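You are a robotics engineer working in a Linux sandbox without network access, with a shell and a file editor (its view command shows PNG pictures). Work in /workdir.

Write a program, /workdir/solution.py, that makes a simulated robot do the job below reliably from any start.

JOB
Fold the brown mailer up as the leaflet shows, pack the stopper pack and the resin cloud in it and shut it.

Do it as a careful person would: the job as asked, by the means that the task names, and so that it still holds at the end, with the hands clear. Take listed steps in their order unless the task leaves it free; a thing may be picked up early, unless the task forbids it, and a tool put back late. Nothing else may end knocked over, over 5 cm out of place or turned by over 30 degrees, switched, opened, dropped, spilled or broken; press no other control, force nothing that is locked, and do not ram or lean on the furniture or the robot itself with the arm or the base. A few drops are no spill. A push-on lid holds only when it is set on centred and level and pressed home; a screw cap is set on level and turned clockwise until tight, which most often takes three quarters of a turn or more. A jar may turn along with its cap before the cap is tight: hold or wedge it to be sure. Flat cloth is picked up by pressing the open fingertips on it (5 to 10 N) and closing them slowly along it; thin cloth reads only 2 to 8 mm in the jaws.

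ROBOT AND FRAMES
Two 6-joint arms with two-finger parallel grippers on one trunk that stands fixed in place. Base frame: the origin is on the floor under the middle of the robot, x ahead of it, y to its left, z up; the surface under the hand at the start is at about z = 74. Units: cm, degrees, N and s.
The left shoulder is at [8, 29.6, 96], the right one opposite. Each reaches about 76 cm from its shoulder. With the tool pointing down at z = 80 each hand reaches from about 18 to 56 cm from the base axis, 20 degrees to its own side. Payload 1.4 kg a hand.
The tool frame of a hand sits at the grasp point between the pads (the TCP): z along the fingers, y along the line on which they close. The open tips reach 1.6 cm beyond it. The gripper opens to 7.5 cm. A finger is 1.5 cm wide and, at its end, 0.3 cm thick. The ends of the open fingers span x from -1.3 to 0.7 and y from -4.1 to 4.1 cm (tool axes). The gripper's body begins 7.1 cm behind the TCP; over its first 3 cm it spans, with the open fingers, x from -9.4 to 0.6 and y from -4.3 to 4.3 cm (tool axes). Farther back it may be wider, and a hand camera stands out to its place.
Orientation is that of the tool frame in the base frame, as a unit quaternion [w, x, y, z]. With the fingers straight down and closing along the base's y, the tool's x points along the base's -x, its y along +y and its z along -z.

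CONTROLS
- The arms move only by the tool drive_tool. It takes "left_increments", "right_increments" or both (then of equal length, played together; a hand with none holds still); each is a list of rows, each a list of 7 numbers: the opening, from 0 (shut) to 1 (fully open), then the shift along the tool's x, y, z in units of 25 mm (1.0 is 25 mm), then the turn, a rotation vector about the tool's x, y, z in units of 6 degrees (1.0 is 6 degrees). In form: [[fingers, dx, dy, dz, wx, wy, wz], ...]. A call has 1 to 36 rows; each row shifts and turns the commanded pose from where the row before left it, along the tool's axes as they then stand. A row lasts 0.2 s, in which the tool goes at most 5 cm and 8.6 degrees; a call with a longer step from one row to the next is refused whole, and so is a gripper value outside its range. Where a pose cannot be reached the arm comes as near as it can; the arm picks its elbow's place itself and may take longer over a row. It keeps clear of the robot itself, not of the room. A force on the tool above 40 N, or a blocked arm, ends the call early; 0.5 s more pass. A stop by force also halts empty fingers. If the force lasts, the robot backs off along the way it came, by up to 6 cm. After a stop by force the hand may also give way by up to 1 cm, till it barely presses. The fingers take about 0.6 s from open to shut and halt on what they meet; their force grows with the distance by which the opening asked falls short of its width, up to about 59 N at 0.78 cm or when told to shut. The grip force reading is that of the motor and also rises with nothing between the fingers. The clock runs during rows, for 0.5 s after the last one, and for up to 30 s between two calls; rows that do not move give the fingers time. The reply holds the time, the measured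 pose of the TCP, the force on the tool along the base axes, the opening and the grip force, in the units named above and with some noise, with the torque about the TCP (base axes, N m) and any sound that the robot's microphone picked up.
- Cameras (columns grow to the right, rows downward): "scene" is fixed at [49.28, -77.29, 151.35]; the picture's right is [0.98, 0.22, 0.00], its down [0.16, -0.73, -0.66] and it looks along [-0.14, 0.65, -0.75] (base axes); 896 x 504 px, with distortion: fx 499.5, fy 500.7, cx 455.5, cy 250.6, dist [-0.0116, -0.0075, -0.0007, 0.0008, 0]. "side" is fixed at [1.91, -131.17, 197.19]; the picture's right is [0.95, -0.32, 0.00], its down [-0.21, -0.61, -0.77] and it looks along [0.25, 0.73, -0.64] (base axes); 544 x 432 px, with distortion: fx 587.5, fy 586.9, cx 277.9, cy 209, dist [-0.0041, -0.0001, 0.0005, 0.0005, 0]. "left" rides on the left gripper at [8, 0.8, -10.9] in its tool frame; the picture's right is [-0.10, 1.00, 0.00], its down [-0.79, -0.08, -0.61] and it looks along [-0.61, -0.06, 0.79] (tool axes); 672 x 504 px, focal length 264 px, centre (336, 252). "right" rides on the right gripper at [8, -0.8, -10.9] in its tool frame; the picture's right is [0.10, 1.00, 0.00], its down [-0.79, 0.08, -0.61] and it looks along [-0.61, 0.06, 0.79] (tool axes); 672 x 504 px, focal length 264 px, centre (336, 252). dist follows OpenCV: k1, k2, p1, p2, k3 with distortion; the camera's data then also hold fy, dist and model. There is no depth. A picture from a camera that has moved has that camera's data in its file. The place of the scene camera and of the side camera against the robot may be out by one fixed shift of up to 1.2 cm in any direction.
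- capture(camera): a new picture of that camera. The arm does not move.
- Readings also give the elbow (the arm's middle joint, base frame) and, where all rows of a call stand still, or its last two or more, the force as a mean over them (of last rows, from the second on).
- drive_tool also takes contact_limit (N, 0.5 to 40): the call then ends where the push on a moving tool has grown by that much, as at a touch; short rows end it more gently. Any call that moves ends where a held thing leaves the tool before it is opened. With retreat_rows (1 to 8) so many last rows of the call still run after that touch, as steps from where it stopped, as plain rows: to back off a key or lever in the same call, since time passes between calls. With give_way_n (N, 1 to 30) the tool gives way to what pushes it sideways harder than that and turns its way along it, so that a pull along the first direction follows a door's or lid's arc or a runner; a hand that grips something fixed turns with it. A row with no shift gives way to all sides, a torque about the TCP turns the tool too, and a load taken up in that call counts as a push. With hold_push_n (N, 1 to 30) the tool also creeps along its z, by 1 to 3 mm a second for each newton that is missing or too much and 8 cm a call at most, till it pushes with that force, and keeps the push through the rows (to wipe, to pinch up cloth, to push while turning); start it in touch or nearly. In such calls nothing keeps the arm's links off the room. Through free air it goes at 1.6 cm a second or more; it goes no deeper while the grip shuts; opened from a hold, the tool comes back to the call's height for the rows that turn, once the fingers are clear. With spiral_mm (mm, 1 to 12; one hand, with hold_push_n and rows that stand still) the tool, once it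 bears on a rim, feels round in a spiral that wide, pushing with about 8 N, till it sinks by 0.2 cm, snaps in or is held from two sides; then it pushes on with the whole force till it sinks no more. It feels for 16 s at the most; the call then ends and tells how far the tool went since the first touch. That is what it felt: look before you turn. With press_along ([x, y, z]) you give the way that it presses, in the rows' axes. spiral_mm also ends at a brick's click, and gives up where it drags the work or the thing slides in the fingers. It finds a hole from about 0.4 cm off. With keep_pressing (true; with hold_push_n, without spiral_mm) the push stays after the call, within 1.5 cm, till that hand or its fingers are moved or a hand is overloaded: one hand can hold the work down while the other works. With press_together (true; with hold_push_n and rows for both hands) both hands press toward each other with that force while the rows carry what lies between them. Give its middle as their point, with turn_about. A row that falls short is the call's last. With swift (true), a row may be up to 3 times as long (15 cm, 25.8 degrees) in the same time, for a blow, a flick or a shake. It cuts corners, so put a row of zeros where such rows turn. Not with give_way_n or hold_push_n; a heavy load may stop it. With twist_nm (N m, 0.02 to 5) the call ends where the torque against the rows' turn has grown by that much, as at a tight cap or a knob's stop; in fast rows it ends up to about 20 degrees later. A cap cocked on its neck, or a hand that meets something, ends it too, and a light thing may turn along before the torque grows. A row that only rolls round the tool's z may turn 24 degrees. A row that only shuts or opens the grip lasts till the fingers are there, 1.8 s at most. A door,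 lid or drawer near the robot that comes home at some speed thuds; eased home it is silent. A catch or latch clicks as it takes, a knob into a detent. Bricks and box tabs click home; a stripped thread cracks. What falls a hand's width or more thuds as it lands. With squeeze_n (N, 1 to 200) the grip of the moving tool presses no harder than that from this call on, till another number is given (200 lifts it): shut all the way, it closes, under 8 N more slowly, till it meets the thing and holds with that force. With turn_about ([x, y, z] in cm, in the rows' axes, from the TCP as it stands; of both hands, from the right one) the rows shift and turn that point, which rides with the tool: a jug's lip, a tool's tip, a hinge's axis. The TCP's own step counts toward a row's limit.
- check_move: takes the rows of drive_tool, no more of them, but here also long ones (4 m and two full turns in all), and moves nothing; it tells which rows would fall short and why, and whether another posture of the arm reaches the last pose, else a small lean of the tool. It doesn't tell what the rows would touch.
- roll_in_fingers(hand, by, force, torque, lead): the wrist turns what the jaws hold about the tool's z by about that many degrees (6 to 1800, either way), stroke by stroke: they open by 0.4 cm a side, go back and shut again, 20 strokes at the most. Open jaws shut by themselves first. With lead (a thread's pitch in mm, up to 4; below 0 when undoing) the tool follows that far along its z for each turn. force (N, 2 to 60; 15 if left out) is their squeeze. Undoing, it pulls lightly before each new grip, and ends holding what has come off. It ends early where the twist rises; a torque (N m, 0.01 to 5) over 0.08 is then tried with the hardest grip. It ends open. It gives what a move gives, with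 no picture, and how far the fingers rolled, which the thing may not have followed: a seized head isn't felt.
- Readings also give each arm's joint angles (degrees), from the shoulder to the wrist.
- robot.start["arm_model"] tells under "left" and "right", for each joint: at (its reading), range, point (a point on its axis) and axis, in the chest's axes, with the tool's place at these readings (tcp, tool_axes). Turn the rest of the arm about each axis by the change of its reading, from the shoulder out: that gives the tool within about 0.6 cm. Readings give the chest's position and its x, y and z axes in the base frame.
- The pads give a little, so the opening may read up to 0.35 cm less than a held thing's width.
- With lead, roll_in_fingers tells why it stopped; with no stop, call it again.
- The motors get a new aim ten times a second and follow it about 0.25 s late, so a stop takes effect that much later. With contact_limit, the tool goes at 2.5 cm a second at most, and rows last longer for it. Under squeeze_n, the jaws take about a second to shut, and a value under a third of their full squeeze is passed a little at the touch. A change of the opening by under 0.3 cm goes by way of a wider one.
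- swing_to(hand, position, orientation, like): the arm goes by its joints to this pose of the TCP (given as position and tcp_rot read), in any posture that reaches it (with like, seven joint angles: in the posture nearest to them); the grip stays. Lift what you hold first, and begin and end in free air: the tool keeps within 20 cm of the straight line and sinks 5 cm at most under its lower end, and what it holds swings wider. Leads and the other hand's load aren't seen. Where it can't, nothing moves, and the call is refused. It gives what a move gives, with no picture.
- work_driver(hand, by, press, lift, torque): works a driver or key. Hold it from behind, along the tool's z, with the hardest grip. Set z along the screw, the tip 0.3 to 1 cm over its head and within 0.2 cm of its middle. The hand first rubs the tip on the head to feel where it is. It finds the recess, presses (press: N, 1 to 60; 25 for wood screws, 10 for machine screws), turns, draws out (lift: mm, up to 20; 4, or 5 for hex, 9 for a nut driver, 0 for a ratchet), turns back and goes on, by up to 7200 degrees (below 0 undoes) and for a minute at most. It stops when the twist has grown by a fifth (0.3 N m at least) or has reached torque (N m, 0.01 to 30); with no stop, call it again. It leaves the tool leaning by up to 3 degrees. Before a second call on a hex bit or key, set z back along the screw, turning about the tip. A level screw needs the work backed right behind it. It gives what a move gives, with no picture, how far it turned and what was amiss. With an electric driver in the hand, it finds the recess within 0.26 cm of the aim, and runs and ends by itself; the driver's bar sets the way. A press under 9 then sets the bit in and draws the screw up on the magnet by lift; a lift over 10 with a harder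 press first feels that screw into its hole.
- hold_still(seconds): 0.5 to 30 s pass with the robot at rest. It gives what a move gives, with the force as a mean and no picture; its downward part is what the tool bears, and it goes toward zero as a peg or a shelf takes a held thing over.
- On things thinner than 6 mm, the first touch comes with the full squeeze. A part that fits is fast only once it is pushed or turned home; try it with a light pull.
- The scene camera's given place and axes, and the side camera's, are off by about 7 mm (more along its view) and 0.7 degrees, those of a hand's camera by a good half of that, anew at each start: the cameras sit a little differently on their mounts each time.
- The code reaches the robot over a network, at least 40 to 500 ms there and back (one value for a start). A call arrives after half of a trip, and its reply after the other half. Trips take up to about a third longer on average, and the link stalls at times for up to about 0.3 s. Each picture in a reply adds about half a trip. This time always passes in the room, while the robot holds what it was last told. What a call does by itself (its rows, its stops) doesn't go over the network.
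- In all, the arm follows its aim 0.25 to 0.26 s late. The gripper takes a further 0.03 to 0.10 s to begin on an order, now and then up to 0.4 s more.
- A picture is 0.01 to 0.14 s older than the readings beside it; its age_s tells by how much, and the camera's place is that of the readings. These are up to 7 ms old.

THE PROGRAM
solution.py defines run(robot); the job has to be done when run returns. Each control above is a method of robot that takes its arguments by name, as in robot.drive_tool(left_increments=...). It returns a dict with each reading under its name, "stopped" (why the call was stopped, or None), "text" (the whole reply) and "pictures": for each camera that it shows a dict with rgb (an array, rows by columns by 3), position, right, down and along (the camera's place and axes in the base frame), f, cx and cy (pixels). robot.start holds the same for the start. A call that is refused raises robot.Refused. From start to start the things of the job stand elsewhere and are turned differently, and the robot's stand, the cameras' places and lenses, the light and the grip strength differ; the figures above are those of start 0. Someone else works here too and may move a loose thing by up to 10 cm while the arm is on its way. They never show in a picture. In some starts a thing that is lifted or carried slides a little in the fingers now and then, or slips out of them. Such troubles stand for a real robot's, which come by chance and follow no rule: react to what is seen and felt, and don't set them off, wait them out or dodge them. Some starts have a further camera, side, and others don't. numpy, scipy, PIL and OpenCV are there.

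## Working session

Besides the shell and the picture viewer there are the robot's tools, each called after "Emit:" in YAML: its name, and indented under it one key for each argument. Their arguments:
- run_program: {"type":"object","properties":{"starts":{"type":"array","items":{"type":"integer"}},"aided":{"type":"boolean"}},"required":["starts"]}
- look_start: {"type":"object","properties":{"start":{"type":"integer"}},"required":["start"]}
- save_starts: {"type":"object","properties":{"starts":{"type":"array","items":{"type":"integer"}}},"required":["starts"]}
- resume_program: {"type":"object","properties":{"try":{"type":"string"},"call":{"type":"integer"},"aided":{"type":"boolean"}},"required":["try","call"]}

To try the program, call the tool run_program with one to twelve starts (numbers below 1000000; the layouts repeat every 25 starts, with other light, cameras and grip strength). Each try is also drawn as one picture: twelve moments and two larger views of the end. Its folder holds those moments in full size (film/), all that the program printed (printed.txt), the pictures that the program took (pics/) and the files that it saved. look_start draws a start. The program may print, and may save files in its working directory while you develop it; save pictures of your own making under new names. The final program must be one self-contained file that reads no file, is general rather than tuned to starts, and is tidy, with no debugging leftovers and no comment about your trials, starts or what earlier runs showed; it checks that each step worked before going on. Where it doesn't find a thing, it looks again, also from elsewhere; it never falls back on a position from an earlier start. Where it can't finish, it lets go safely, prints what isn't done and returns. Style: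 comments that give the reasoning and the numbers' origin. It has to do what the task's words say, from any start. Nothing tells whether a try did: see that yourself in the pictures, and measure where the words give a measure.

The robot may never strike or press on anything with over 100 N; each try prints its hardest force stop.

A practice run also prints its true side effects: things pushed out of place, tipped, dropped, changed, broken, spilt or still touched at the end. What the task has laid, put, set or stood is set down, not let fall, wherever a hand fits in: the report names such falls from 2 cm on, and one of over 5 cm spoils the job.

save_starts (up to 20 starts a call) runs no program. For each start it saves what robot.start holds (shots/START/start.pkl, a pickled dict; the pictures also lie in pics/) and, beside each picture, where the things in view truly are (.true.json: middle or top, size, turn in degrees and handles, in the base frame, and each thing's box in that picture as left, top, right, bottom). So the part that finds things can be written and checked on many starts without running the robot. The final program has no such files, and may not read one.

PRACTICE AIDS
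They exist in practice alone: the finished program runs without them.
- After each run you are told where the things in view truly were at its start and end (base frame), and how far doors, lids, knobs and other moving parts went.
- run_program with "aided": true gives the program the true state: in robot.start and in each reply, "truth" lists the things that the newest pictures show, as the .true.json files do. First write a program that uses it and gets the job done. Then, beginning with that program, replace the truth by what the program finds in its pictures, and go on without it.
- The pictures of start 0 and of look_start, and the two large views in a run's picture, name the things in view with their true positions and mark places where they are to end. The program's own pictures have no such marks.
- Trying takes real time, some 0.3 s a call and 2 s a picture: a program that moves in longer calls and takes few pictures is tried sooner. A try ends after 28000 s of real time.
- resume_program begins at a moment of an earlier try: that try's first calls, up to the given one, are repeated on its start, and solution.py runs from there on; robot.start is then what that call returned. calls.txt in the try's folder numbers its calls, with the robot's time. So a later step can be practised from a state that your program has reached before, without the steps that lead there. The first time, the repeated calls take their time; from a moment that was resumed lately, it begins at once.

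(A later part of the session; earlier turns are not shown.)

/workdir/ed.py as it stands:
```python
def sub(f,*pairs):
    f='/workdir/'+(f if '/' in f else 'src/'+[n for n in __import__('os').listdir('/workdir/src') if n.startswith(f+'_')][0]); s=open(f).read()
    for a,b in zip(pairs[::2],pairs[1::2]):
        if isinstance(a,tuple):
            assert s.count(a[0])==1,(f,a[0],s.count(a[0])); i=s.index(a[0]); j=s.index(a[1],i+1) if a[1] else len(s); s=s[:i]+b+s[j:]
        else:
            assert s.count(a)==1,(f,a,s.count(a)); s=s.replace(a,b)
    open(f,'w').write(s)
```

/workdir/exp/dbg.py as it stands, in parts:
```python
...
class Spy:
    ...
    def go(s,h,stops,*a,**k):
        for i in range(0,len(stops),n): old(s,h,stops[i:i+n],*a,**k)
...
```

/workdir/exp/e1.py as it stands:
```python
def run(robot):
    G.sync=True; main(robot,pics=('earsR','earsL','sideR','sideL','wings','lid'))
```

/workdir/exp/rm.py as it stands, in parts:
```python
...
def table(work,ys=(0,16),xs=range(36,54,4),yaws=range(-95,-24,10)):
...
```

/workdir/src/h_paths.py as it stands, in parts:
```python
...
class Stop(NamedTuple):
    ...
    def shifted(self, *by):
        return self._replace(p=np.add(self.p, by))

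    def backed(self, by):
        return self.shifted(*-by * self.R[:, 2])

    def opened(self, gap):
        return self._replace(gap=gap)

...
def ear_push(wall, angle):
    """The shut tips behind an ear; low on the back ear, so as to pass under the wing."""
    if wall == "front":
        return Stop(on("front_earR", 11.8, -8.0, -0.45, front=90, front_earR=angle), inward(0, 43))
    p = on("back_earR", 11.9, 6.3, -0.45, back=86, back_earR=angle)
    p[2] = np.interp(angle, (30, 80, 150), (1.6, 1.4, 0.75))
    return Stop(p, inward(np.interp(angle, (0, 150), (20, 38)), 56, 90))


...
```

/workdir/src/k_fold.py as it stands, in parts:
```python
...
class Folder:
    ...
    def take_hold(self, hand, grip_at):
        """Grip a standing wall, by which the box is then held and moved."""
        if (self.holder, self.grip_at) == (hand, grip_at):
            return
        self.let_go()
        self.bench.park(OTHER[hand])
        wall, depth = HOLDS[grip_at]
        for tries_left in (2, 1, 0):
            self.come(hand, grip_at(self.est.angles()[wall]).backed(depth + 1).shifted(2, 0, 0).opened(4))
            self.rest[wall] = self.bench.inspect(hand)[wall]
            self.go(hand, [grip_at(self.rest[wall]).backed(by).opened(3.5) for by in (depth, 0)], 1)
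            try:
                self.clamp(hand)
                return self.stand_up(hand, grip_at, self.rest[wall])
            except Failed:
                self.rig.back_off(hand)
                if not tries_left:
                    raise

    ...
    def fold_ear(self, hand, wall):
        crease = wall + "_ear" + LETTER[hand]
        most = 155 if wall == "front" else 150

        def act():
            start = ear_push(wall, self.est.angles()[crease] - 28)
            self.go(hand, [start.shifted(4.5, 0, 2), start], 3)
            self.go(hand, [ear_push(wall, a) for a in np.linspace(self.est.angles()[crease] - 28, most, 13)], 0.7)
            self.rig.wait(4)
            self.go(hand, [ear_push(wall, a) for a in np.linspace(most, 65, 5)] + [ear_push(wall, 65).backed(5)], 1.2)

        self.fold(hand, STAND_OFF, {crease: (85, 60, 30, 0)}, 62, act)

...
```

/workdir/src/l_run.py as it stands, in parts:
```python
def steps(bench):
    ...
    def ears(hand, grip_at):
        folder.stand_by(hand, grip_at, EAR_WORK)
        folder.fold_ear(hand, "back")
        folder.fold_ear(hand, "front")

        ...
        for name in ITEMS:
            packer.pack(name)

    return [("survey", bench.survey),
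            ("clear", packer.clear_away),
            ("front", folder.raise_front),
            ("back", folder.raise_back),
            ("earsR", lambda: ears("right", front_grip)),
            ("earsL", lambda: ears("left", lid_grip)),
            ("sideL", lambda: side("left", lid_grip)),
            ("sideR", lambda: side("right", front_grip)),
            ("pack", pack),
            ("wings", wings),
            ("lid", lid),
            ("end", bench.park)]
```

```bash
cd /workdir; ./ll 66 | cut -c1-230 | head -70; ls runs/066_start2 | tr '\n' ' '
```

```text
#### 066_start2
128 l [10. -6.2 8.1] off [-0.1 -0.1 0.1] F [3 -3 0] g 4.0 -69.0 0 back=81 backEL=-5 front=83 innerR?3 130 47.5 -0.5 -68 err -0.6 -0.1 1 m 186/202
131 l [4.8 -5.7 4.3] off [0. 0.1 0.3] F [4 -1 2] g 3.5 -69.0 0 back=81 backEL=-5 front=83 innerR?3
134 l [4.8 -5.2 4.3] off [-0.2 0.4 0.4] F [3 -4 0] g 0.2 -70.0 1 back=80 backEL=-5 front=88 innerR?3 spot [47 -0 -68] -> [48 0 -80] 18 -19
137 r [17. -3. 13.] off [0.5 -0.3 -0.1] F [-2 -6 0] g 7.2 -81.0 0 back=78 backEL=-5 front=89 139 48.9 -0.3 -80 err -0.3 0.1 1 m 204/216 == fold backER 0
140 r [11.2 7.4 1.6] off [0.5 -0.3 -0.2] F [3 11 -4] g 0.0 -81.0 0 back=78 backEL=-5 front=89
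142 r [5.9 3. 0.8] off [0.6 -0.2 -0.2] F [2 -1 3] g 0.0 -81.0 0 back=82 backEL=-5 backER=130 front=90
145 r [14.1 0.5 4.3] off [0.4 -0.1 -0.3] F [-1 0 -2] g 0.0 -81.0 0 back=72 backEL=-5 backER=75 front=90
147 r [17. -3. 13.] off [0.2 -0.1 -0.3] F [1 4 -1] g 7.5 -81.0 0 back=72 backEL=-5 backER?75 front=90 150 48.4 0.0 -80 err -0.5 -0.1 1 backER:83~2(75?) m 221/234 == fold frontER 0
151 r [11.1 -7.2 3. ] off [0.2 -0.1 -0. ] F [1 0 2] g 0.0 -81.0 0 back=72 backEL=-5 backER=75 front=90
153 r [5.8 -3.2 3. ] off [0.6 0.2 -0.4] F [1 8 -2] g 0.0 -80.0 0 back=73 backEL=-5 backER=75 front=89 frontER=160
156 r [13.8 -2.4 6.7] off [0.4 -0.3 -0.5] F [0 -1 -2] g 0.0 -80.0 0 back=73 backEL=-5 backER=75 front=89 frontER=93
158 r [17. -3. 13.] off [0.3 -0.1 -0.4] F [1 5 -1] g 7.5 -80.0 0 back=73 backEL=-6 backER?75 front=89 frontER=93 160 48.9 0.1 -80 err -0.5 -0.1 0 frontER:93~3(93) m 260/273 @earsR 160 t=420
161 l [8.7 -6.3 8.8] off [-0.1 0.4 0.1] F [-3 4 -2] g 3.5 -81.0 0 back?73 backEL=-6 backER?75 front=84 frontER=93
164 r [16.6 9.4 14.5] off [0.4 -0.4 -0.2] F [-2 -5 0] g 4.0 -81.0 0 back=73 backEL?-6 backER=75 front=84 frontER=93 166 49.4 -0.1 -80 err -0.3 0.2 1 m 236/266
167 r [6.8 8.1 10.2] off [0.3 -0.3 0.1] F [0 -4 0] g 3.5 -81.0 0 back=73 backEL=-6 backER=75 front=84 frontER=93
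170 r [6.8 5. 10.6] off [-0. 0.1 0.4] F [2 6 1] g 0.2 -85.0 2 back=89 backEL=-6 backER=75 front=84 frontER=93 wingR=-4 spot [49 -0 -80] -> [48 0 -85] 18 4
173 l [17. -3. 13.] off [0.1 0.3 0.1] F [0 -4 0] g 7.5 -89.0 2 back=90 backEL?-6 backER=75 front?84 frontER=93 wingR=-3 175 48.0 1.3 -88 err -1.1 -0.3 1 tilt 2 m 140/146 == fold backEL 0
176 l [11. 7.6 1.6] off [-0.1 0.3 0.5] F [0 -4 4] g 0.0 -88.0 2 back=90 backEL=-6 backER=75 front?84 frontER=93
178 l [5.9 3. 0.8] off [0.6 1. 0.2] F [7 0 5] g 0.0 -81.0 2 back=89 backEL=38 backER=75 front?84 frontER=93 wingR=6
181 l [14.1 0.5 4.3] off [-0. 0.6 0. ] F [-1 2 -3] g 0.0 -80.0 2 back=88 backEL=19 backER=75 front?84 frontER=93 wingR=7
183 l [17. -3. 13.] off [0.1 0.4 0.1] F [0 0 -2] g 7.5 -80.0 2 back=87 backEL=19 backER=75 front?84 frontER=93 wingR=6 185 46.0 0.1 -80 err -1.1 -0.3 0 tilt 2 backEL:20~1(19) wingR:-0~1(6) m 195/219 == fold backEL 1
186 l [11.8 6.3 1.6] off [-0.3 0.2 0.5] F [2 -4 4] g 0.0 -81.0 2 back=87 backEL=19 backER=75 front?84 frontER=93 wingR=6
188 l [5.9 3. 0.8] off [-0.1 0.2 0.3] F [4 -3 3] g 0.0 -81.0 2 back=87 backEL=141 backER=75 front=83 frontER=93 wingR=5
191 l [14.1 0.5 4.3] off [-0.1 0.5 0.2] F [-1 2 -4] g 0.0 -81.0 2 back=87 backEL=82 backER=75 front?83 frontER=93 wingR=5
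193 l [17. -3. 13.] off [0.1 0.3 0.1] F [-1 -1 -2] g 7.5 -81.0 2 back=87 backEL?82 backER=75 front?83 frontER=93 wingR=5 196 46.3 0.3 -80 err -1.1 -0.1 1 tilt 2 backEL:88~2(82?) m 158/164 == fold frontEL 0
197 l [11.1 -7.3 3. ] off [-0.1 0.2 0.2] F [1 -1 3] g 0.0 -81.0 2 back=87 backEL=82 backER=75 front=83 frontER=93 wingR=5
199 l [5.8 -3.2 3. ] off [0.5 -0.3 -0.3] F [-1 4 -2] g 0.0 -84.0 2 back=92 backEL=82 backER=75 front=93 frontEL=8 frontER=93
202 l [13.8 -2.4 6.7] off [-0.1 0.4 0.1] F [-1 2 -3] g 0.0 -91.0 2 back=92 backEL=82 backER=75 front?93 frontEL=5 frontER=93 wingR=-5
204 l [17. -3. 13.] off [-0. 0.3 0. ] F [-1 4 1] g 7.5 -90.0 2 back=92 backEL?82 backER=75 front=84 frontEL=5 frontER=93 wingR=-5 206 fit left 86 206 [-0.9 1.9 0 0 0.1 -3.9] TRUE relocate [49.1, 0.1, 74.4] -90.0 2 back=92 backEL?8
210 l [11.3 -7. 3. ] off [-0.2 0.3 0.3] F [1 -4 2] g 0.0 -90.0 2 back=92 backEL=82 backER=75 front=84 frontEL=5 frontER=93 wingR=-5
212 l [5.8 -3.2 3. ] off [1.6 -1.4 -0.7] F [5 1 1] g 0.0 -88.0 2 back=93 backEL=82 backER=75 front=93 frontEL=13 frontER=93 lid=3
215 l [13.8 -2.4 6.7] off [-0. 0.3 -0. ] F [-1 1 -2] g 0.0 -92.0 1 back=92 backEL=82 backER=75 front?93 frontEL=8 frontER=93 wingR=-6
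217 l [17. -3. 13.] off [0. 0.3 0.1] F [1 3 -1] g 7.5 -91.0 1 back=92 backEL?82 backER=75 front?93 frontEL=8 frontER=93 wingR=-5 219 48.9 1.2 -90 err -1.1 -0.3 1 tilt 1 frontEL:81~4(8) m 172/200 == fold frontEL 2
220 l [11.4 -6.8 3. ] off [-0.2 0.4 0.5] F [0 2 1] g 0.0 -91.0 1 back=91 backEL=82 backER=75 front?93 frontEL=8 frontER=93 wingR=-5
222 l [5.8 -3.2 3. ] off [0.9 -0. -0.3] F [1 3 -1] g 0.0 -85.0 2 back?91 backEL=82 backER=75 front=92 frontEL=106 frontER=93
225 l [13.8 -2.4 6.7] off [0. 0.5 0. ] F [-1 4 -4] g 0.0 -86.0 1 back=91 backEL=82 backER=75 front?92 frontEL=62 frontER=93
227 l [17. -3. 13.] off [0. 0.3 -0. ] F [0 2 0] g 7.5 -86.0 1 back=91 backEL?82 backER=75 front?92 frontEL=62 frontER=93 229 48.2 0.8 -86 err -1.2 -0.2 0 tilt 1 frontEL:68~2(62) m 220/232 @earsL 229 t=549 spot [48 1 -86] -> [48 1 
230 l [17. -3. 13.] off [-0.1 0.3 0.1] F [1 4 0] g 7.5 -86.0 1 back=91 backEL?82 backER=75 front?92 frontEL=62 frontER=93 232 48.0 0.4 -86 err -0.9 -0.4 0 tilt 1 m 195/209 == fold outerL 0
233 l [25.3 -1. 2.5] off [-0. 0.5 0.2] F [-2 -2 3] g 0.0 -86.0 1 back=91 backEL?82 backER=75 front?92 frontEL?62 frontER=93
236 l [20.7 -1. 1.7] off [-0.1 0.5 0.1] F [0 1 -4] g 0.0 -87.0 5 back=89 backEL?82 backER=75 front?92 frontEL=62 frontER=93 outerR=4
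240 l [6.8 -1. 2. ] off [-0.3 1. 0.9] F [0 0 7] g 2.3 -86.0 0 back=88 backEL=89 backER=75 front=69 frontEL=89 frontER?93 innerL=99 outerL=89 topL=62
242 l [8.5 -1. 1.6] off [-0.4 1. 1. ] F [-1 0 10] g 1.4 -86.0 0 back=88 backEL=89 backER=75 front=69 frontEL=90 frontER?93 innerL=111 outerL=90 topL=61
244 l [8.5 -1. 1.3] off [-0.4 1. 1.2] F [6 -8 14] g 0.9 -87.0 0 back=88 backEL=90 backER=75 front=69 frontEL=90 frontER?93 innerL=120 outerL=90 topL=59
246 l [8.5 -1. 0.8] off [-0.5 1. 1.5] F [10 -8 23] g 0.9 -87.0 0 back=88 backEL=90 backER=75 front=68 frontEL=90 frontER?93 innerL=121 outerL=90 topL=59
248 l [8.5 -1. 0.3] off [-0.4 1. 1.7] F [7 -8 29] g 0.9 -87.0 0 back=88 backEL=90 backER=75 front=68 frontEL=90 frontER?93 innerL=121 outerL=90 topL=59
250 l [8.5 -1. -0.1] off [-0.3 0.9 1.9] F [9 -12 33] g 0.9 -87.0 0 back=88 backEL=90 backER=75 front=68 frontEL=90 frontER?93 innerL=121 outerL=90 topL=59
252 l [8.5 -1. 12. ] off [-0.1 0.3 0.1] F [-1 0 -3] g 7.5 -87.0 0 back=88 backEL=84 backER=75 front?68 frontEL=69 frontER=93 innerL=71 outerL=50 topL=35
254 l [17. -3. 13.] off [-0.2 0.3 0.1] F [-1 0 -1] g 7.5 -87.0 0 back=87 backEL?84 backER=75 front?68 frontEL=69 frontER=93 innerL=71 outerL=50 topL=35 256 47.3 0.8 -86 err -0.7 -0.3 1 outerL:50~1(50) topL:26~18(35) innerL:79~17(7
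257 l [15.2 -1. 3.3] off [-0.1 0.4 0.3] F [2 0 4] g 7.5 -87.0 1 back=87 backEL=84 backER=75 front?68 frontEL=69 frontER=93 innerL=71 outerL=50 topL=35
259 l [9.2 -1. 3.3] off [0.2 0.4 0.1] F [4 -4 3] g 7.5 -87.0 0 back=88 backEL=87 backER=75 front=67 frontEL=81 frontER?93 innerL=70 outerL=72 topL=34 261 >>row 13 l held thing
261 l [6.8 -1. 2. ] off [-0.8 0.7 0.8] F [1 -1 1] g 2.3 -86.0 0 back=88 backEL=90 backER=75 front=68 frontEL=90 frontER?93 innerL=120 outerL=90 topL=41
263 l [8.5 -1. 1.6] off [-0.7 0.5 0.6] F [1 -2 4] g 1.3 -86.0 0 back=88 backEL=90 backER=75 front=68 frontEL=90 frontER?93 innerL=121 outerL=90 topL=52
265 l [8.5 -1. 1.3] off [-0.5 0.5 0.7] F [-2 0 10] g 0.9 -86.0 0 back=88 backEL=90 backER=75 front=68 frontEL=90 frontER?93 innerL=122 outerL=90 topL=57
267 l [8.5 -1. 0.8] off [-0.7 0.5 1.1] F [6 -7 21] g 0.9 -86.0 0 back=88 backEL=90 backER=75 front=68 frontEL=90 frontER?93 innerL=121 outerL=90 topL=58
269 l [8.5 -1. 0.3] off [-0.6 0.5 1.4] F [4 -6 28] g 0.9 -86.0 0 back=88 backEL=90 backER=75 front=68 frontEL=90 frontER?93 innerL=121 outerL=90 topL=58
271 l [8.5 -1. -0.1] off [-0.5 0.3 1.4] F [6 -8 31] g 0.9 -87.0 0 back=88 backEL=90 backER=75 front=68 frontEL=90 frontER?93 innerL=121 outerL=90 topL=58
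273 l [8.5 -1. 12. ] off [0.1 0. -0.2] F [-2 1 -2] g 7.5 -87.0 1 back=88 backEL=84 backER=75 front?68 frontEL=69 frontER=93 innerL=73 outerL=50 topL=27
276 l [17. -3. 13.] off [0. -0. 0.1] F [-1 0 2] g 7.5 -87.0 1 back=88 backEL?84 backER=75 front?68 frontEL=69 frontER=93 innerL=73 outerL?50 topL=27 279 47.5 0.9 -86 err -0.7 -0.3 1 tilt 1 outerL:51~1(50?) topL:19~17(27) innerL:80
280 l [15.2 -1. 3.3] off [-0.3 0.1 0.3] F [1 2 1] g 7.5 -87.0 1 back=88 backEL=84 backER=74 front?68 frontEL=69 frontER=93 innerL=73 outerL=50 topL=27
282 l [9.2 -1. 3.3] off [0.2 -0.1 0. ] F [4 -3 2] g 7.5 -87.0 0 back=88 backEL=87 backER=74 front=67 frontEL=81 frontER?93 innerL=72 outerL=71 topL=27
284 l [6.8 -1. 2. ] off [-1.6 0.4 2. ] F [5 -9 33] g 3.4 -86.0 0 back=89 backEL=112 backER=74 front=68 frontEL=99 frontER?93 innerL=128 outerL=91 topL=-5 286 >>row 3 l held thing
286 l [8.5 -1. 1.6] off [-1.3 0.6 1. ] F [-3 3 1] g 1.6 -86.0 0 back=89 backEL=90 backER=74 front=68 frontEL=90 frontER?93 innerL=122 outerL=90 topL=50
288 l [8.5 -1. 1.3] off [-0.7 0.6 0.9] F [3 -7 16] g 0.9 -87.0 0 back=89 backEL=90 backER=74 front=68 frontEL=90 frontER?93 innerL=122 outerL=90 topL=58
290 l [8.5 -1. 0.8] off [-0.7 0.6 1.3] F [4 -8 26] g 0.9 -87.0 0 back=89 backEL=90 backER=74 front=68 frontEL=90 frontER?93 innerL=121 outerL=90 topL=58
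292 l [8.5 -1. 0.3] off [-0.6 0.5 1.3] F [5 -9 29] g 0.9 -87.0 0 back=89 backEL=90 backER=74 front=68 frontEL=90 frontER?93 innerL=121 outerL=90 topL=58
294 l [8.5 -1. -0.1] off [-0.6 0.5 1.6] F [4 -11 34] g 0.9 -87.0 0 back=89 backEL=90 backER=74 front=67 frontEL=90 frontER?93 innerL=121 outerL=90 topL=58
296 l [8.5 -1. 12. ] off [0.1 0.1 -0.2] F [0 1 -2] g 7.5 -88.0 1 back=88 backEL=85 backER=74 front?67 frontEL=69 frontER=93 innerL=74 outerL=50 topL=27
299 l [17. -3. 13.] off [0. 0. -0.1] F [0 4 -1] g 7.5 -88.0 1 back=88 backEL?85 backER=74 front?67 frontEL=69 frontER=93 innerL=74 outerL?50 topL=27 302 47.9 0.8 -87 err -0.7 -0.4 1 tilt 1 outerL:50~1(50?) topL:18~17(27) innerL:82
303 l [15.2 -1. 3.3] off [-0.1 0.2 0.2] F [1 0 2] g 7.5 -88.0 1 back=88 backEL=85 backER=74 front?67 frontEL=69 frontER=93 innerL=74 outerL=50 topL=27
calls.txt ck_earsL.pkl ck_earsR.pkl f130_left.jpg f139_right.jpg f149_right.jpg f160_right.jpg f166_right.jpg f175_left.jpg f185_left.jpg f195_left.jpg f206_left.jpg f209_left.jpg f209_scene.jpg f219_left.jpg f229_left.jpg f232_left.jpg f256_left.jpg f278_left.jpg f301_left.jpg f323_left.jpg film film.png log.txt moves.pkl p129_left.jpg p130_left.jpg p132_left.jpg p135_left.jpg p138_right.jpg p139_right.jpg p141_right.jpg p143_right.jpg p146_right.jpg p148_right.jpg p149_right.jpg p150_scene.jpg p152_right.jpg p154_right.jpg p157_right.jpg p159_right.jpg p160_right.jpg p162_left.jpg p165_right.jpg p166_right.jpg p168_right.jpg p171_right.jpg p174_left.jpg p175_left.jpg p177_left.jpg p179_left.jpg p182_left.jpg p184_left.jpg p185_left.jpg p187_left.jpg p189_left.jpg p192_left.jpg p194_left.jpg p195_left.jpg p196_scene.jpg p198_left.jpg p200_left.jpg p203_left.jpg p205_left.jpg p206_left.jpg p207_scene.jpg p208_left.jpg p209_right.jpg p211_left.jpg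 p213_left.jpg p216_left.jpg p218_left.jpg p219_left.jpg p221_left.jpg p223_left.jpg p226_left.jpg p228_left.jpg p229_left.jpg p231_left.jpg p232_left.jpg p234_left.jpg p237_left.jpg p241_left.jpg p243_left.jpg p245_left.jpg p247_left.jpg p249_left.jpg p251_left.jpg p253_left.jpg p255_left.jpg p256_left.jpg p258_left.jpg p260_left.jpg p262_left.jpg p264_left.jpg p266_left.jpg p268_left.jpg p270_left.jpg p272_left.jpg p274_left.jpg p277_left.jpg p278_left.jpg p279_scene.jpg p281_left.jpg p283_left.jpg p285_left.jpg p287_left.jpg p289_left.jpg p291_left.jpg p293_left.jpg p295_left.jpg p297_left.jpg p300_left.jpg p301_left.jpg p302_scene.jpg p304_left.jpg p306_left.jpg p308_left.jpg p310_left.jpg p312_left.jpg p314_left.jpg p316_left.jpg p318_left.jpg p320_left.jpg p322_left.jpg p323_left.jpg p324_scene.jpg p325_scene.jpg pics printed.txt shots.pkl solution.py 
```

```bash
cd /workdir && cat mont | head -20; R=runs/066_start2; ./mont v/a.jpg 3 560 $R/p168_right.jpg $R/p171_right.jpg $R/p174_left.jpg $R/p141_right.jpg $R/p143_right.jpg $R/p146_right.jpg; sed -n 90,151p src/c_model.py
```

```text
#!/usr/bin/env python3
# mont out cols width files...
import sys,cv2,numpy as np,os
out,cols,w=sys.argv[1],int(sys.argv[2]),int(sys.argv[3])
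ims=[]
for f in sys.argv[4:]:
    i=cv2.imread(f)
    if os.environ.get('CROP') and i.shape[1]>700:
        x0,y0,x1,y1=map(int,os.environ['CROP'].split(','));i=i[y0:y1,x0:x1]
    g=float(os.environ.get('G',0.8)); i=(255*(i/255.)**g).astype(np.uint8)
    i=cv2.resize(i,(w,int(i.shape[0]*w/i.shape[1])),interpolation=cv2.INTER_AREA if w<i.shape[1] else cv2.INTER_CUBIC); cv2.putText(i,os.path.basename(f)[:-4],(5,18),0,.55,(0,255,255),1); ims.append(i)
rows=[]
for k in range(0,len(ims),cols):
    r=ims[k:k+cols];h=max(i.shape[0] for i in r)
    r=[np.pad(i,((0,h-i.shape[0]),(0,0),(0,0))) for i in r]+[np.zeros((h,w,3),np.uint8)]*(cols-len(r)); rows.append(np.hstack(r))
cv2.imwrite(out,np.vstack(rows))

def surface_points(angles):
    """Points 2 cm apart all over the mailer (box frame)."""
    flat = block(range(-21, 22, 2), np.arange(-10.7, 27, 1.95), (BOARD / 2,))
    return np.vstack([apply(T, flat[inside(PANELS[name][3], flat)]) for name, T in panel_poses(angles).items()])


# A finger's cross sections from the tip back (tool z, least x, greatest x, thickness).
FINGER = [(1.6, -0.5, 0.5, 0.3), (-1.0, -2.9, 0.6, 0.85), (-3.0, -5.1, 0.7, 1.9),
          (-4.3, -9.3, 0.7, 2.9), (-6.5, -9.3, 0.7, 2.9)]


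def gripper_pieces(gap):
    """Convex pieces of the gripper in the tool frame."""
    pieces = [block((-9.4, 0.7), (-4.5, 4.5), (-8.3, -5.4)), block((-7.4, -1.4), (-3, 3), (-19.5, -8.3))]
    for s in (-1, 1):
        rings = [block((x0, x1), (s * gap / 2, s * (gap / 2 + t)), (z,)) for z, x0, x1, t in FINGER]
        pieces += [np.vstack(pair) for pair in zip(rings, rings[1:])]
    return pieces


def arm_capsules(hand, T):
    """The arm's links, wrist motors and camera as (end, end, radius) in the base frame."""
    _, P, A = arm_chain(hand, joints_for(hand, T)[0])
    lift = np.cross(unit(P[3] - P[2]), A[2])
    return [(P[1], P[2], 4.0), (P[2], P[2] + 5.5 * lift, 4.5), (P[2] + 5.5 * lift, P[3], 3.8),
            (P[3], P[4] + 6 * A[4], 3.8), (P[4] + 3 * A[4], P[4] + 7 * A[4], 3.6),
            (*apply(T, [(-4.4, 0, -9), (-4.4, 0, -17)]), 3.3),
            (*apply(T, [(-1.5, 0, -11.8), (8, 0, -11.8)]), 0.8),
            (*apply(T, [(8.4, -0.8, -11.8), (8.4, 0.8, -11.8)]), 1.8)]


def segment_gaps(A, B):
    """Least distances between two lists of capsules, as a table."""
    s = np.linspace(0, 1, 9)[:, None, None]
    a0, a1, ra = (np.array(c) for c in zip(*A))
    b0, b1, rb = (np.array(c) for c in zip(*B))
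    p = (a0 + s * (a1 - a0))[:, :, None] - b0
    d = b1 - b0
    t = np.clip((p * d).sum(-1) / (d * d).sum(-1), 0, 1)
    return np.linalg.norm(p - t[..., None] * d, axis=-1).min(0) - ra[:, None] - rb


def hand_capsules(T):
    palm = [(*apply(T, [(x, -3, -6.5), (x, 3, -6.5)]), 2.0) for x in (-7.6, -4.4, -1.2)]
    return palm + [(*apply(T, [(0, 0, 1.0), (x, 0, -4.5)]), 0.7) for x in (0, -6.5)]


def spheres(capsules):
    a, b, r = (np.array(c) for c in zip(*capsules))
    return np.vstack([a, (a + b) / 2, b]), np.tile(r, 3)


PLATE = vec(-5, -38, 82), vec(16, 38, 89.3)  # opposite corners


def self_clearance(poses):
    """How near the arms come to each other and to the plate that carries them."""
    bodies = [arm_capsules(hand, T) + hand_capsules(T) for hand, T in poses.items()]
    pts, radii = spheres([capsule for body in bodies for capsule in body[2:]])
    plate = (np.linalg.norm(pts - np.clip(pts, *PLATE), axis=1) - radii).min()
    return min(plate, segment_gaps(*bodies).min()) if len(bodies) == 2 else plate
```

View /workdir/v/a.jpg

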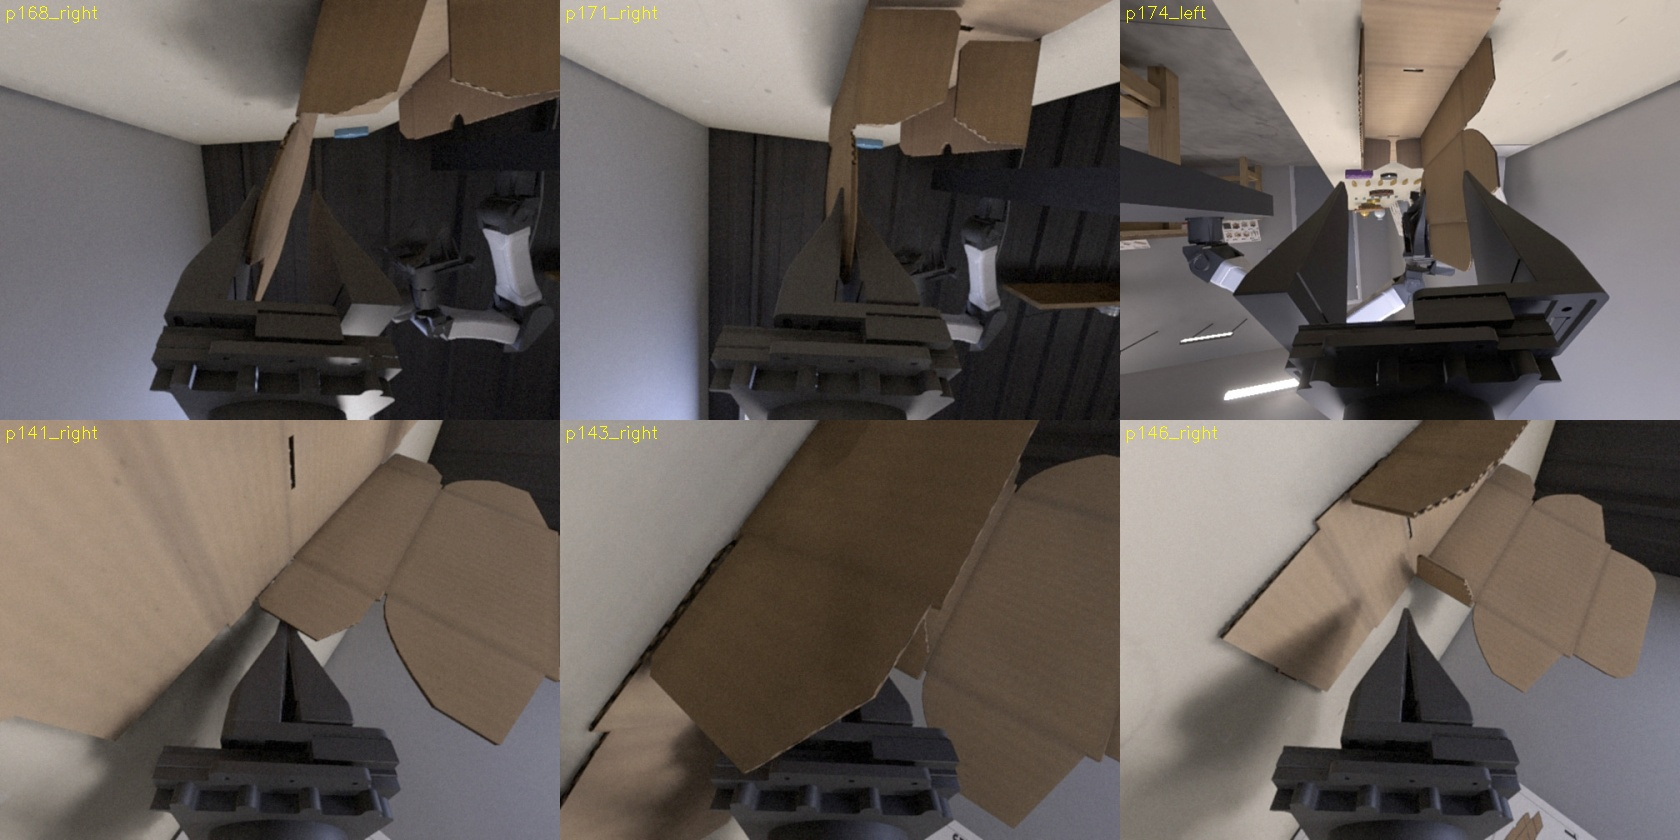

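```bash
cd /workdir; grep -l -i click runs/*/log.txt runs/*/printed.txt 2>/dev/null | tr '\n' ' '
```

```text
runs/041_start15/log.txt runs/049_start15/log.txt runs/045_start15/printed.txt runs/046_start15/printed.txt runs/048_start15/printed.txt 
```

```bash
cd /workdir; for r in 039 040 041; do echo "== $r"; cat runs/${r}_start15/log.txt 2>/dev/null | grep -E "inner|click" | sed -E 's/\[[^]]*\]//; s/ +/ /g' | cut -c1-170 | tail -12; done
```

```text
== 039
 TRUE -106.0 0 back=67 back_earR=88 front=90 front_earR=89 innerR=66 outerR=87 topR=69 wingR=30
 TRUE -105.0 0 back=66 back_earR=89 front=90 front_earR=89 innerR=93 outerR=89 topR=69 wingR=30
 TRUE -105.0 0 back=66 back_earR=90 front=90 front_earR=90 innerR=109 outerR=90 topR=67 wingR=30
== 040
 TRUE -84.0 0 back=76 back_earR=89 front=85 front_earR=89 innerR=92 outerR=89 topR=61 wingR?30
 TRUE -83.0 1 back=79 back_earR=89 front=85 front_earR=89 innerR=83 outerR=88 topR=70 wingR?30
 TRUE -84.0 0 back=80 back_earR=89 front=84 front_earR=89 innerR=92 outerR=89 topR=76 wingR?30
 TRUE -84.0 0 back=80 back_earR=90 front=84 front_earR=90 innerR=108 outerR=90 topR=70 wingR?30
 TRUE -84.0 0 back=81 back_earR=90 front=84 front_earR=90 innerR=111 outerR=90 topR=69 wingR?30
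 TRUE -84.0 0 back=81 back_earR=90 front=84 front_earR=90 innerR=87 outerR=90 topR=69 wingR?30
 TRUE -82.0 1 back=86 back_earR=89 front=84 front_earR=89 innerR=80 outerR=88 topR=74 wingR?30
 TRUE -82.0 0 back?86 back_earR=89 front=84 front_earR=89 innerR=81 outerR=89 topR=84 wingR=25
 TRUE -82.0 0 back?86 back_earR=90 front=84 front_earR=90 innerR=108 outerR=90 topR=69 wingR=25
 TRUE -83.0 0 back?86 back_earR=90 front=84 front_earR=90 innerR=112 outerR=90 topR=68 wingR=25
 TRUE -82.0 0 back?86 back_earR=89 front=84 front_earR=89 innerR=95 outerR=89 topR=76 wingR=23
 TRUE -82.0 0 back?86 back_earR=89 front?84 front_earR=89 innerR=94 outerR=89 topR=76 wingR=23
== 041
 TRUE -81.0 0 back?86 back_earR=89 front=84 front_earR=89 innerR=94 outerR=89 topR=77 wingR=15
 TRUE -81.0 0 back?86 back_earR=90 front=84 front_earR=90 innerR=97 outerR=90 topR=74 wingR=22
 TRUE -81.0 0 back?86 back_earR=90 front=84 front_earR=90 innerR=97 outerR=90 topR=74 wingR=22
 TRUE -80.0 0 back?86 back_earR=90 front=84 front_earR=90 innerR=97 outerR=90 topR=74 wingR=22
 TRUE -80.0 0 back?86 back_earR=90 front=84 front_earR=90 innerR=97 outerR=90 topR=73 wingR=22
 TRUE -80.0 0 back?86 back_earR=91 front=84 front_earR=91 innerR=104 outerR=90 topR=70 wingR=22
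 TRUE -81.0 0 back?86 back_earR=90 front=84 front_earR=90 innerR=106 outerR=90 topR=74 wingR=22
266 >> heard: click
 TRUE -80.0 0 back?86 back_earR=90 front=84 front_earR=90 innerR=99 outerR=90 topR=81 wingR=22
 TRUE -80.0 0 back?86 back_earR=89 front?84 front_earR=89 innerR=98 outerR=90 topR=82 wingR=22
 TRUE -80.0 0 back?86 back_earR=89 front=84 front_earR=89 innerR=98 outerR=90 topR=82 wingR=22
```

```bash
cd /workdir && python3 - <<'EOF'
from ed import sub
sub('k','''            self.go(hand, [grip_at(self.rest[wall]).backed(by).opened(3.5) for by in (depth, 0)], 1)
''','''            # Gripped a little high, the box is afterwards pressed lightly on the table.
            self.go(hand, [grip_at(self.rest[wall]).shifted(0, 0, 0.4).backed(by).opened(3.5) for by in (depth, 0)], 1)
''','''most = 155 if wall == "front" else 150''','''most, least = (155, 85) if wall == "front" else (163, 72)''',
"{crease: (85, 60, 30, 0)}, 62, act)","{crease: (88, 60, 30, 0)}, least, act)")
sub('h',"p[2] = np.interp(angle, (30, 80, 150), (1.6, 1.4, 0.75))","p[2] = np.interp(angle, (30, 80, 160), (1.7, 1.9, 1.1))")
sub('l','ears("left", lid_grip)','ears("left", front_grip)')
EOF
./mk exp/e1.py runs/065_start{2,3,23}/ck_back.pkl
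```

```text
(no output)
```

Emit:
resume_program:
  try: "065_start2"
  call: 127
  aided: true

```text
start 2: the program ran to its end; ended at 569 s after 124 calls; force stops 0; side effects: none; picture: runs/067_start2/film.png
truly, at the start (base frame, cm): brown mailer middle [47.2, -2.8, 74.2], turned -55.0 degrees; stopper pack middle [42.5, -36.8, 75.0], turned 175.0 degrees; brown mailer inside top [47.5, -2.6, 74.3], turned -55.0 degrees; resin cloud middle [41.0, 30.4, 74.9], turned -33.0 degrees; brown mailer left inner wall middle [36.3, 12.6, 74.2], turned to -0.0 degrees (shut 90.0, open 0.0); brown mailer left wall top middle [38.3, 9.8, 74.2], turned to -0.0 degrees (shut 90.0, open 0.0); brown mailer left outer wall middle [40.3, 7.0, 74.2], turned to 0.0 degrees (shut 90.0, open 0.0); brown mailer left front ear middle [34.4, 1.3, 74.2], turned to -0.0 degrees (shut 90.0, open 0.0); brown mailer left back ear middle [47.7, 10.7, 74.2], turned to -0.0 degrees (shut 90.0, open 0.0); brown mailer front wall middle [40.5, -7.6, 74.2], turned to -0.0 degrees (shut 90.0, open 0.0); brown mailer left lid wing middle [54.9, 14.8, 74.2], turned to -0.0 degrees (shut 90.0, open 0.0); brown mailer back wall middle [54.0, 2.0, 74.2], turned to -0.0 degrees (shut 90.0, open 0.0); brown mailer right front ear middle [46.7, -16.3, 74.2], turned to -0.0 degrees (shut 90.0, open 0.0); brown mailer lid middle [60.7, 6.7, 74.2], turned to -0.0 degrees (shut 90.0, open 0.0); brown mailer right outer wall middle [54.1, -12.6, 74.2], turned to 0.0 degrees (shut 90.0, open 0.0); brown mailer right wall top middle [56.1, -15.5, 74.2], turned to -0.0 degrees (shut 90.0, open 0.0)
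truly, at the end (base frame, cm): brown mailer middle [51.7, 0.0, 74.1], turned -82.0 degrees; stopper pack middle [42.5, -36.8, 75.0], turned 175.0 degrees; brown mailer inside top [52.1, 0.1, 74.3], turned -82.0 degrees; resin cloud middle [40.8, 37.5, 74.9], turned 12.0 degrees; brown mailer left wall top middle [50.6, 8.4, 80.5], turned to 77.5 degrees (shut 90.0, open 0.0); brown mailer left front ear middle [47.4, 8.0, 77.4], turned to 89.4 degrees (shut 90.0, open 0.0); brown mailer left outer wall middle [50.6, 8.8, 77.3], turned to 89.7 degrees (shut 90.0, open 0.0); brown mailer left inner wall middle [50.7, 8.1, 77.5], turned to 101.6 degrees (shut 90.0, open 0.0); brown mailer left lid wing middle [55.4, 10.6, 85.4], turned to 0.5 degrees (shut 90.0, open 0.0); brown mailer left back ear middle [53.5, 8.8, 77.2], turned to 89.5 degrees (shut 90.0, open 0.0); brown mailer front wall middle [46.3, -0.7, 77.2], turned to 83.5 degrees (shut 90.0, open 0.0); brown mailer lid middle [56.8, 0.7, 85.4], turned to 0.6 degrees (shut 90.0, open 0.0); brown mailer back wall middle [56.8, 0.7, 77.3], turned to 90.1 degrees (shut 90.0, open 0.0); brown mailer tuck flap middle [56.7, 0.7, 93.2], turned to -0.0 degrees (shut 90.0, open 0.0); brown mailer right front ear middle [49.6, -8.7, 77.4], turned to 93.0 degrees (shut 90.0, open 0.0); brown mailer right back ear middle [55.7, -8.3, 77.2], turned to 84.1 degrees (shut 90.0, open 0.0)
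truly, parts that move: brown mailer left inner wall turns from 90 (shut) to 0 (open) degrees: -0 at the start, -0.1 to 101.7 on the way, 101.6 at the end; brown mailer left wall top turns from 90 (shut) to 0 (open) degrees: -0 at the start, -0 to 90.6 on the way, 77.5 at the end; brown mailer left outer wall turns from 90 (shut) to 0 (open) degrees: 0 at the start, 0 to 90.4 on the way, 89.7 at the end; brown mailer left front ear turns from 90 (shut) to 0 (open) degrees: -0 at the start, -1 to 144.5 on the way, 89.4 at the end; brown mailer left back ear turns from 90 (shut) to 0 (open) degrees: -0 at the start, -5.5 to 163 on the way, 89.5 at the end; brown mailer front wall turns from 90 (shut) to 0 (open) degrees: -0 at the start, -0 to 90.4 on the way, 83.5 at the end; brown mailer left lid wing turns from 90 (shut) to 0 (open) degrees: -0 at the start, -0 to 0.5 on the way, 0.5 at the end; brown mailer back wall turns from 90 (shut) to 0 (open) degrees: -0 at the start, -0 to 91.5 on the way, 90.1 at the end
```

```bash
cd /workdir; ./brief 67; ./ll 67 "" sideR | sed -E 's/ [a-zA-Z]+\?-?[0-9]+//g' | cut -c1-200 | head -70
```

```text
2: 92(84?) 92(93) @earsR:160 104(95?) 87(84) 89(85) @earsL:205 click 87(90) @sideL:241 reloc FAILED sideR the mailer does not look as expected
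#### 067_start2
128 l [10. -6.2 8.1] off [-0.1 -0.1 0.1] F [3 -3 1] g 4.0 -69.0 0 back=81 backEL=-5 front=83 130 47.5 -0.5 -68 err -0.6 -0.1 1 m 185/202
131 l [4.8 -5.7 4.7] off [0. 0.1 0.2] F [4 0 2] g 3.5 -69.0 0 back=81 backEL=-5 front=83
134 l [4.8 -5.2 4.3] off [-0.3 0.5 0.6] F [5 -5 7] g 0.2 -70.0 0 back=80 backEL=-5 front=89 spot [47 -0 -68] -> [48 0 -80] 18 -19
137 r [17. -3. 13.] off [0.5 -0.2 -0.1] F [-3 -6 0] g 7.2 -81.0 1 back=79 backEL=-5 front=90 139 48.4 -0.7 -80 err -0.4 -0.0 1 tilt 1 m 211/226 == fold backER 0
140 r [11.2 7.4 1.7] off [0.4 -0.4 -0.2] F [1 6 -2] g 0.0 -81.0 1 back=79 backEL=-5 front=90
142 r [5.4 3.7 1.1] off [0.4 -0.3 -0. ] F [2 -6 4] g 0.0 -81.0 1 back=78 backEL=-5 backER=146 front=90
145 r [14.1 0.5 4.6] off [0.4 -0.1 -0.3] F [0 1 -3] g 0.0 -81.0 0 back=78 backEL=-5 backER=84 front=90
147 r [17. -3. 13.] off [0.3 -0.1 -0.2] F [-1 -3 -1] g 7.5 -81.0 0 back=78 backEL=-5 front=90 150 48.3 -0.4 -80 err -0.7 -0.2 1 backER:92~3(84?) m 217/233 == fold frontER 0
151 r [11.1 -7.2 3. ] off [0.2 -0.2 0.1] F [0 0 2] g 0.0 -81.0 0 back=78 backEL=-5 backER=84 front=90
153 r [5.8 -3.2 3. ] off [0.8 0.3 -0.4] F [4 7 -2] g 0.0 -80.0 0 back=77 backEL=-5 backER=84 front=89 frontER=160
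156 r [13.8 -2.4 6.7] off [0.4 -0.3 -0.4] F [0 0 -2] g 0.0 -80.0 0 back=77 backEL=-5 backER=84 front=89 frontER=93
158 r [17. -3. 13.] off [0.4 -0.2 -0.3] F [2 7 0] g 7.5 -80.0 0 back=77 backEL=-5 front=89 frontER=93 160 49.2 -0.1 -80 err -0.3 -0.1 0 frontER:92~5(93) m 236/245 @earsR 160 t=420
161 l [8.7 -6.3 8.8] off [-0.1 0.4 0.1] F [-3 4 -2] g 3.5 -81.0 0 backEL=-6 front=84 frontER=93
164 r [10. -6.2 8.1] off [0.2 -0.2 -0.2] F [0 5 -1] g 4.0 -81.0 0 back=77 backER=84 front=84 frontER=93 166 49.4 -0.2 -80 err -0.5 -0.2 1 backER:91~1(84) m 276/293
167 r [4.8 -5.6 4.7] off [0.1 -0.1 0. ] F [1 0 1] g 3.5 -81.0 0 back=77 backER=84 front=84 frontER=93
170 r [4.8 -5.2 4.3] off [0.1 0. 0.3] F [1 -6 5] g 0.2 -81.0 0 back=77 backER=84 front=90 frontER=93 spot [49 -0 -80] -> [49 -0 -80] 18 18
172 l [17. -3. 13.] off [0.1 0.3 0. ] F [1 -4 0] g 7.5 -81.0 0 back=77 backER=84 front=90 frontER=93 174 49.2 -0.2 -81 err -0.6 -0.4 0 m 196/212 == fold backEL 0
175 l [10.9 7.7 1.7] off [-0.2 0.2 0.5] F [2 -2 3] g 0.0 -81.0 0 back=77 backER=84 front=90 frontER=93
177 l [5.4 3.7 1.1] off [-0. 0.2 0.3] F [4 -4 3] g 0.0 -81.0 0 back=74 backEL=163 backER=84 front=90 frontER=93
180 l [14.1 0.5 4.6] off [-0. 0.5 0. ] F [-2 4 -3] g 0.0 -81.0 0 back=74 backEL=95 backER=84 front=90 frontER=93
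182 l [17. -3. 13.] off [0.1 0.2 0. ] F [-1 0 -3] g 7.5 -81.0 0 back=74 backER=84 front=90 frontER=93 185 49.3 -0.1 -80 err -0.6 -0.2 1 backEL:104~4(95?) m 216/239 == fold frontEL 0
186 l [11.1 -7.3 3. ] off [-0. 0.1 0.4] F [2 -3 3] g 0.0 -81.0 0 back=74 backEL=95 backER=84 front=90 frontER=93
188 l [5.8 -3.2 3. ] off [0.1 0.5 0.1] F [-1 6 -3] g 0.0 -82.0 0 back=74 backEL=95 backER=84 front=90 frontEL=144 frontER=93
191 l [13.8 -2.4 6.7] off [0. 0.2 -0.1] F [0 -1 -2] g 0.0 -82.0 0 back=74 backEL=95 backER=84 front=90 frontEL=84 frontER=93
193 l [17. -3. 13.] off [0.1 0.1 0. ] F [-2 4 -1] g 7.5 -82.0 0 back=74 backER=84 front=90 frontEL=84 frontER=93 195 49.4 0.1 -80 err -0.9 -0.1 2 frontEL:87~3(84) m 229/236 == fold frontEL 1
196 l [10.8 -2.8 3. ] off [0.1 0.2 0.4] F [2 -6 2] g 0.0 -82.0 0 back=74 backEL=95 backER=84 front=90 frontEL=84 frontER=93
198 l [5.8 -3.2 3. ] off [-0. 0.4 0.1] F [-1 6 -3] g 0.0 -82.0 0 back=74 backEL=95 backER=84 front=90 frontEL=143 frontER=93
201 l [13.8 -2.4 6.7] off [0. 0.3 -0. ] F [-2 3 -2] g 0.0 -81.0 0 back=74 backEL=95 backER=84 front=90 frontEL=85 frontER=93
203 l [17. -3. 13.] off [-0. 0.2 0.1] F [-1 2 -1] g 7.5 -81.0 0 back=74 backER=84 front=90 frontEL=85 frontER=93 205 49.4 0.1 -80 err -0.8 -0.1 1 frontEL:89~3(85) m 230/237 @earsL 205 t=497
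206 r [8.7 -6.1 8.8] off [0.2 -0.1 -0.4] F [0 0 -2] g 3.5 -82.0 0 backER=84 front=84 frontEL=85 frontER=93
209 r [16.6 8.8 14.7] off [0.3 -0.3 0.1] F [-1 -5 0] g 3.9 -82.0 0 back=74 backER=84 front=84 frontER=93 211 49.7 -0.2 -80 err -0.5 0.1 2 m 193/223
212 r [6.8 7.8 10.7] off [0.3 -0.2 0. ] F [0 -9 0] g 3.5 -82.0 0 back=74 backEL=95 backER=84 front=84 frontER=93
215 r [6.8 5. 10.6] off [-0.1 0.3 0.6] F [1 8 1] g 0.2 -84.0 0 back=92 backEL=94 backER=84 front=84 frontER=93 spot [50 -0 -80] -> [50 0 -90] 18 3
218 l [17. -3. 13.] off [0.1 0.1 0.2] F [0 -6 1] g 7.5 -90.0 0 back=91 backER=84 frontEL=85 frontER=93 220 49.6 0.8 -89 err -0.8 -0.2 1 m 188/205 == fold outerL 0
221 l [25.3 -1. 2.5] off [-0. 0.4 0.4] F [-2 -5 3] g 0.0 -90.0 0 back=91 backER=84 front=84 frontER=93
224 l [20.7 -1. 1.7] off [-0. 0.3 0.1] F [-1 -1 -3] g 0.0 -91.0 5 back=90 backER=84 frontEL=85 frontER=93 outerR=5
228 l [6.8 -1. 2. ] off [-0.7 0.7 0.7] F [-1 0 4] g 2.3 -91.0 1 back=90 backEL=94 backER=84 front=84 frontEL=90 innerL=71 outerL=90 topL=91
230 l [8.5 -1. 1.6] off [-0.9 0.7 0.9] F [-2 -1 12] g 1.6 -91.0 1 back=90 backEL=92 backER=84 front=84 frontEL=89 innerL=89 outerL=90 topL=79
232 l [8.5 -1. 1.3] off [-1. 0.7 1.1] F [4 -8 14] g 1.6 -91.0 1 back=90 backEL=92 backER=84 front=84 frontEL=90 innerL=94 outerL=90 topL=76 234 >> heard: click
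234 l [8.5 -1. 0.8] off [-0.6 0.9 1. ] F [5 -9 13] g 1.0 -91.0 1 back=90 backEL=90 backER=84 front=84 frontEL=90 innerL=100 outerL=90 topL=80
236 l [8.5 -1. 12. ] off [0. 0.2 -0.1] F [0 0 -3] g 7.5 -91.0 1 back=90 backEL=90 backER=84 frontEL=89 frontER=93 innerL=102 outerL=90 topL=78
238 l [17. -3. 13.] off [0. 0.2 0.1] F [0 1 1] g 7.5 -91.0 1 back=90 backER=84 frontEL=89 frontER=93 outerL=90 topL=78 241 49.6 0.9 -89 err -1.2 -0.3 2 tilt 1 outerL:87~1(90) topL:26~16(78) innerL:169
242 r [15.5 9.1 15.1] off [0.2 -0.2 -0. ] F [-1 -9 0] g 3.5 -82.0 0 backEL=90 backER=84 frontEL=89 frontER=93 innerL=102 outerL=90 topL=78
245 l [10. -6. 8.1] off [-0.1 0.2 0.2] F [1 -1 1] g 4.0 -82.0 0 back=90 backEL=90 backER=84 front=84 frontEL=89 frontER=93 innerL=102 outerL=90 topL=78 247 fit left 118 229 [-0.3 0.3 -0 0.3 -0.1 -2.9]
```

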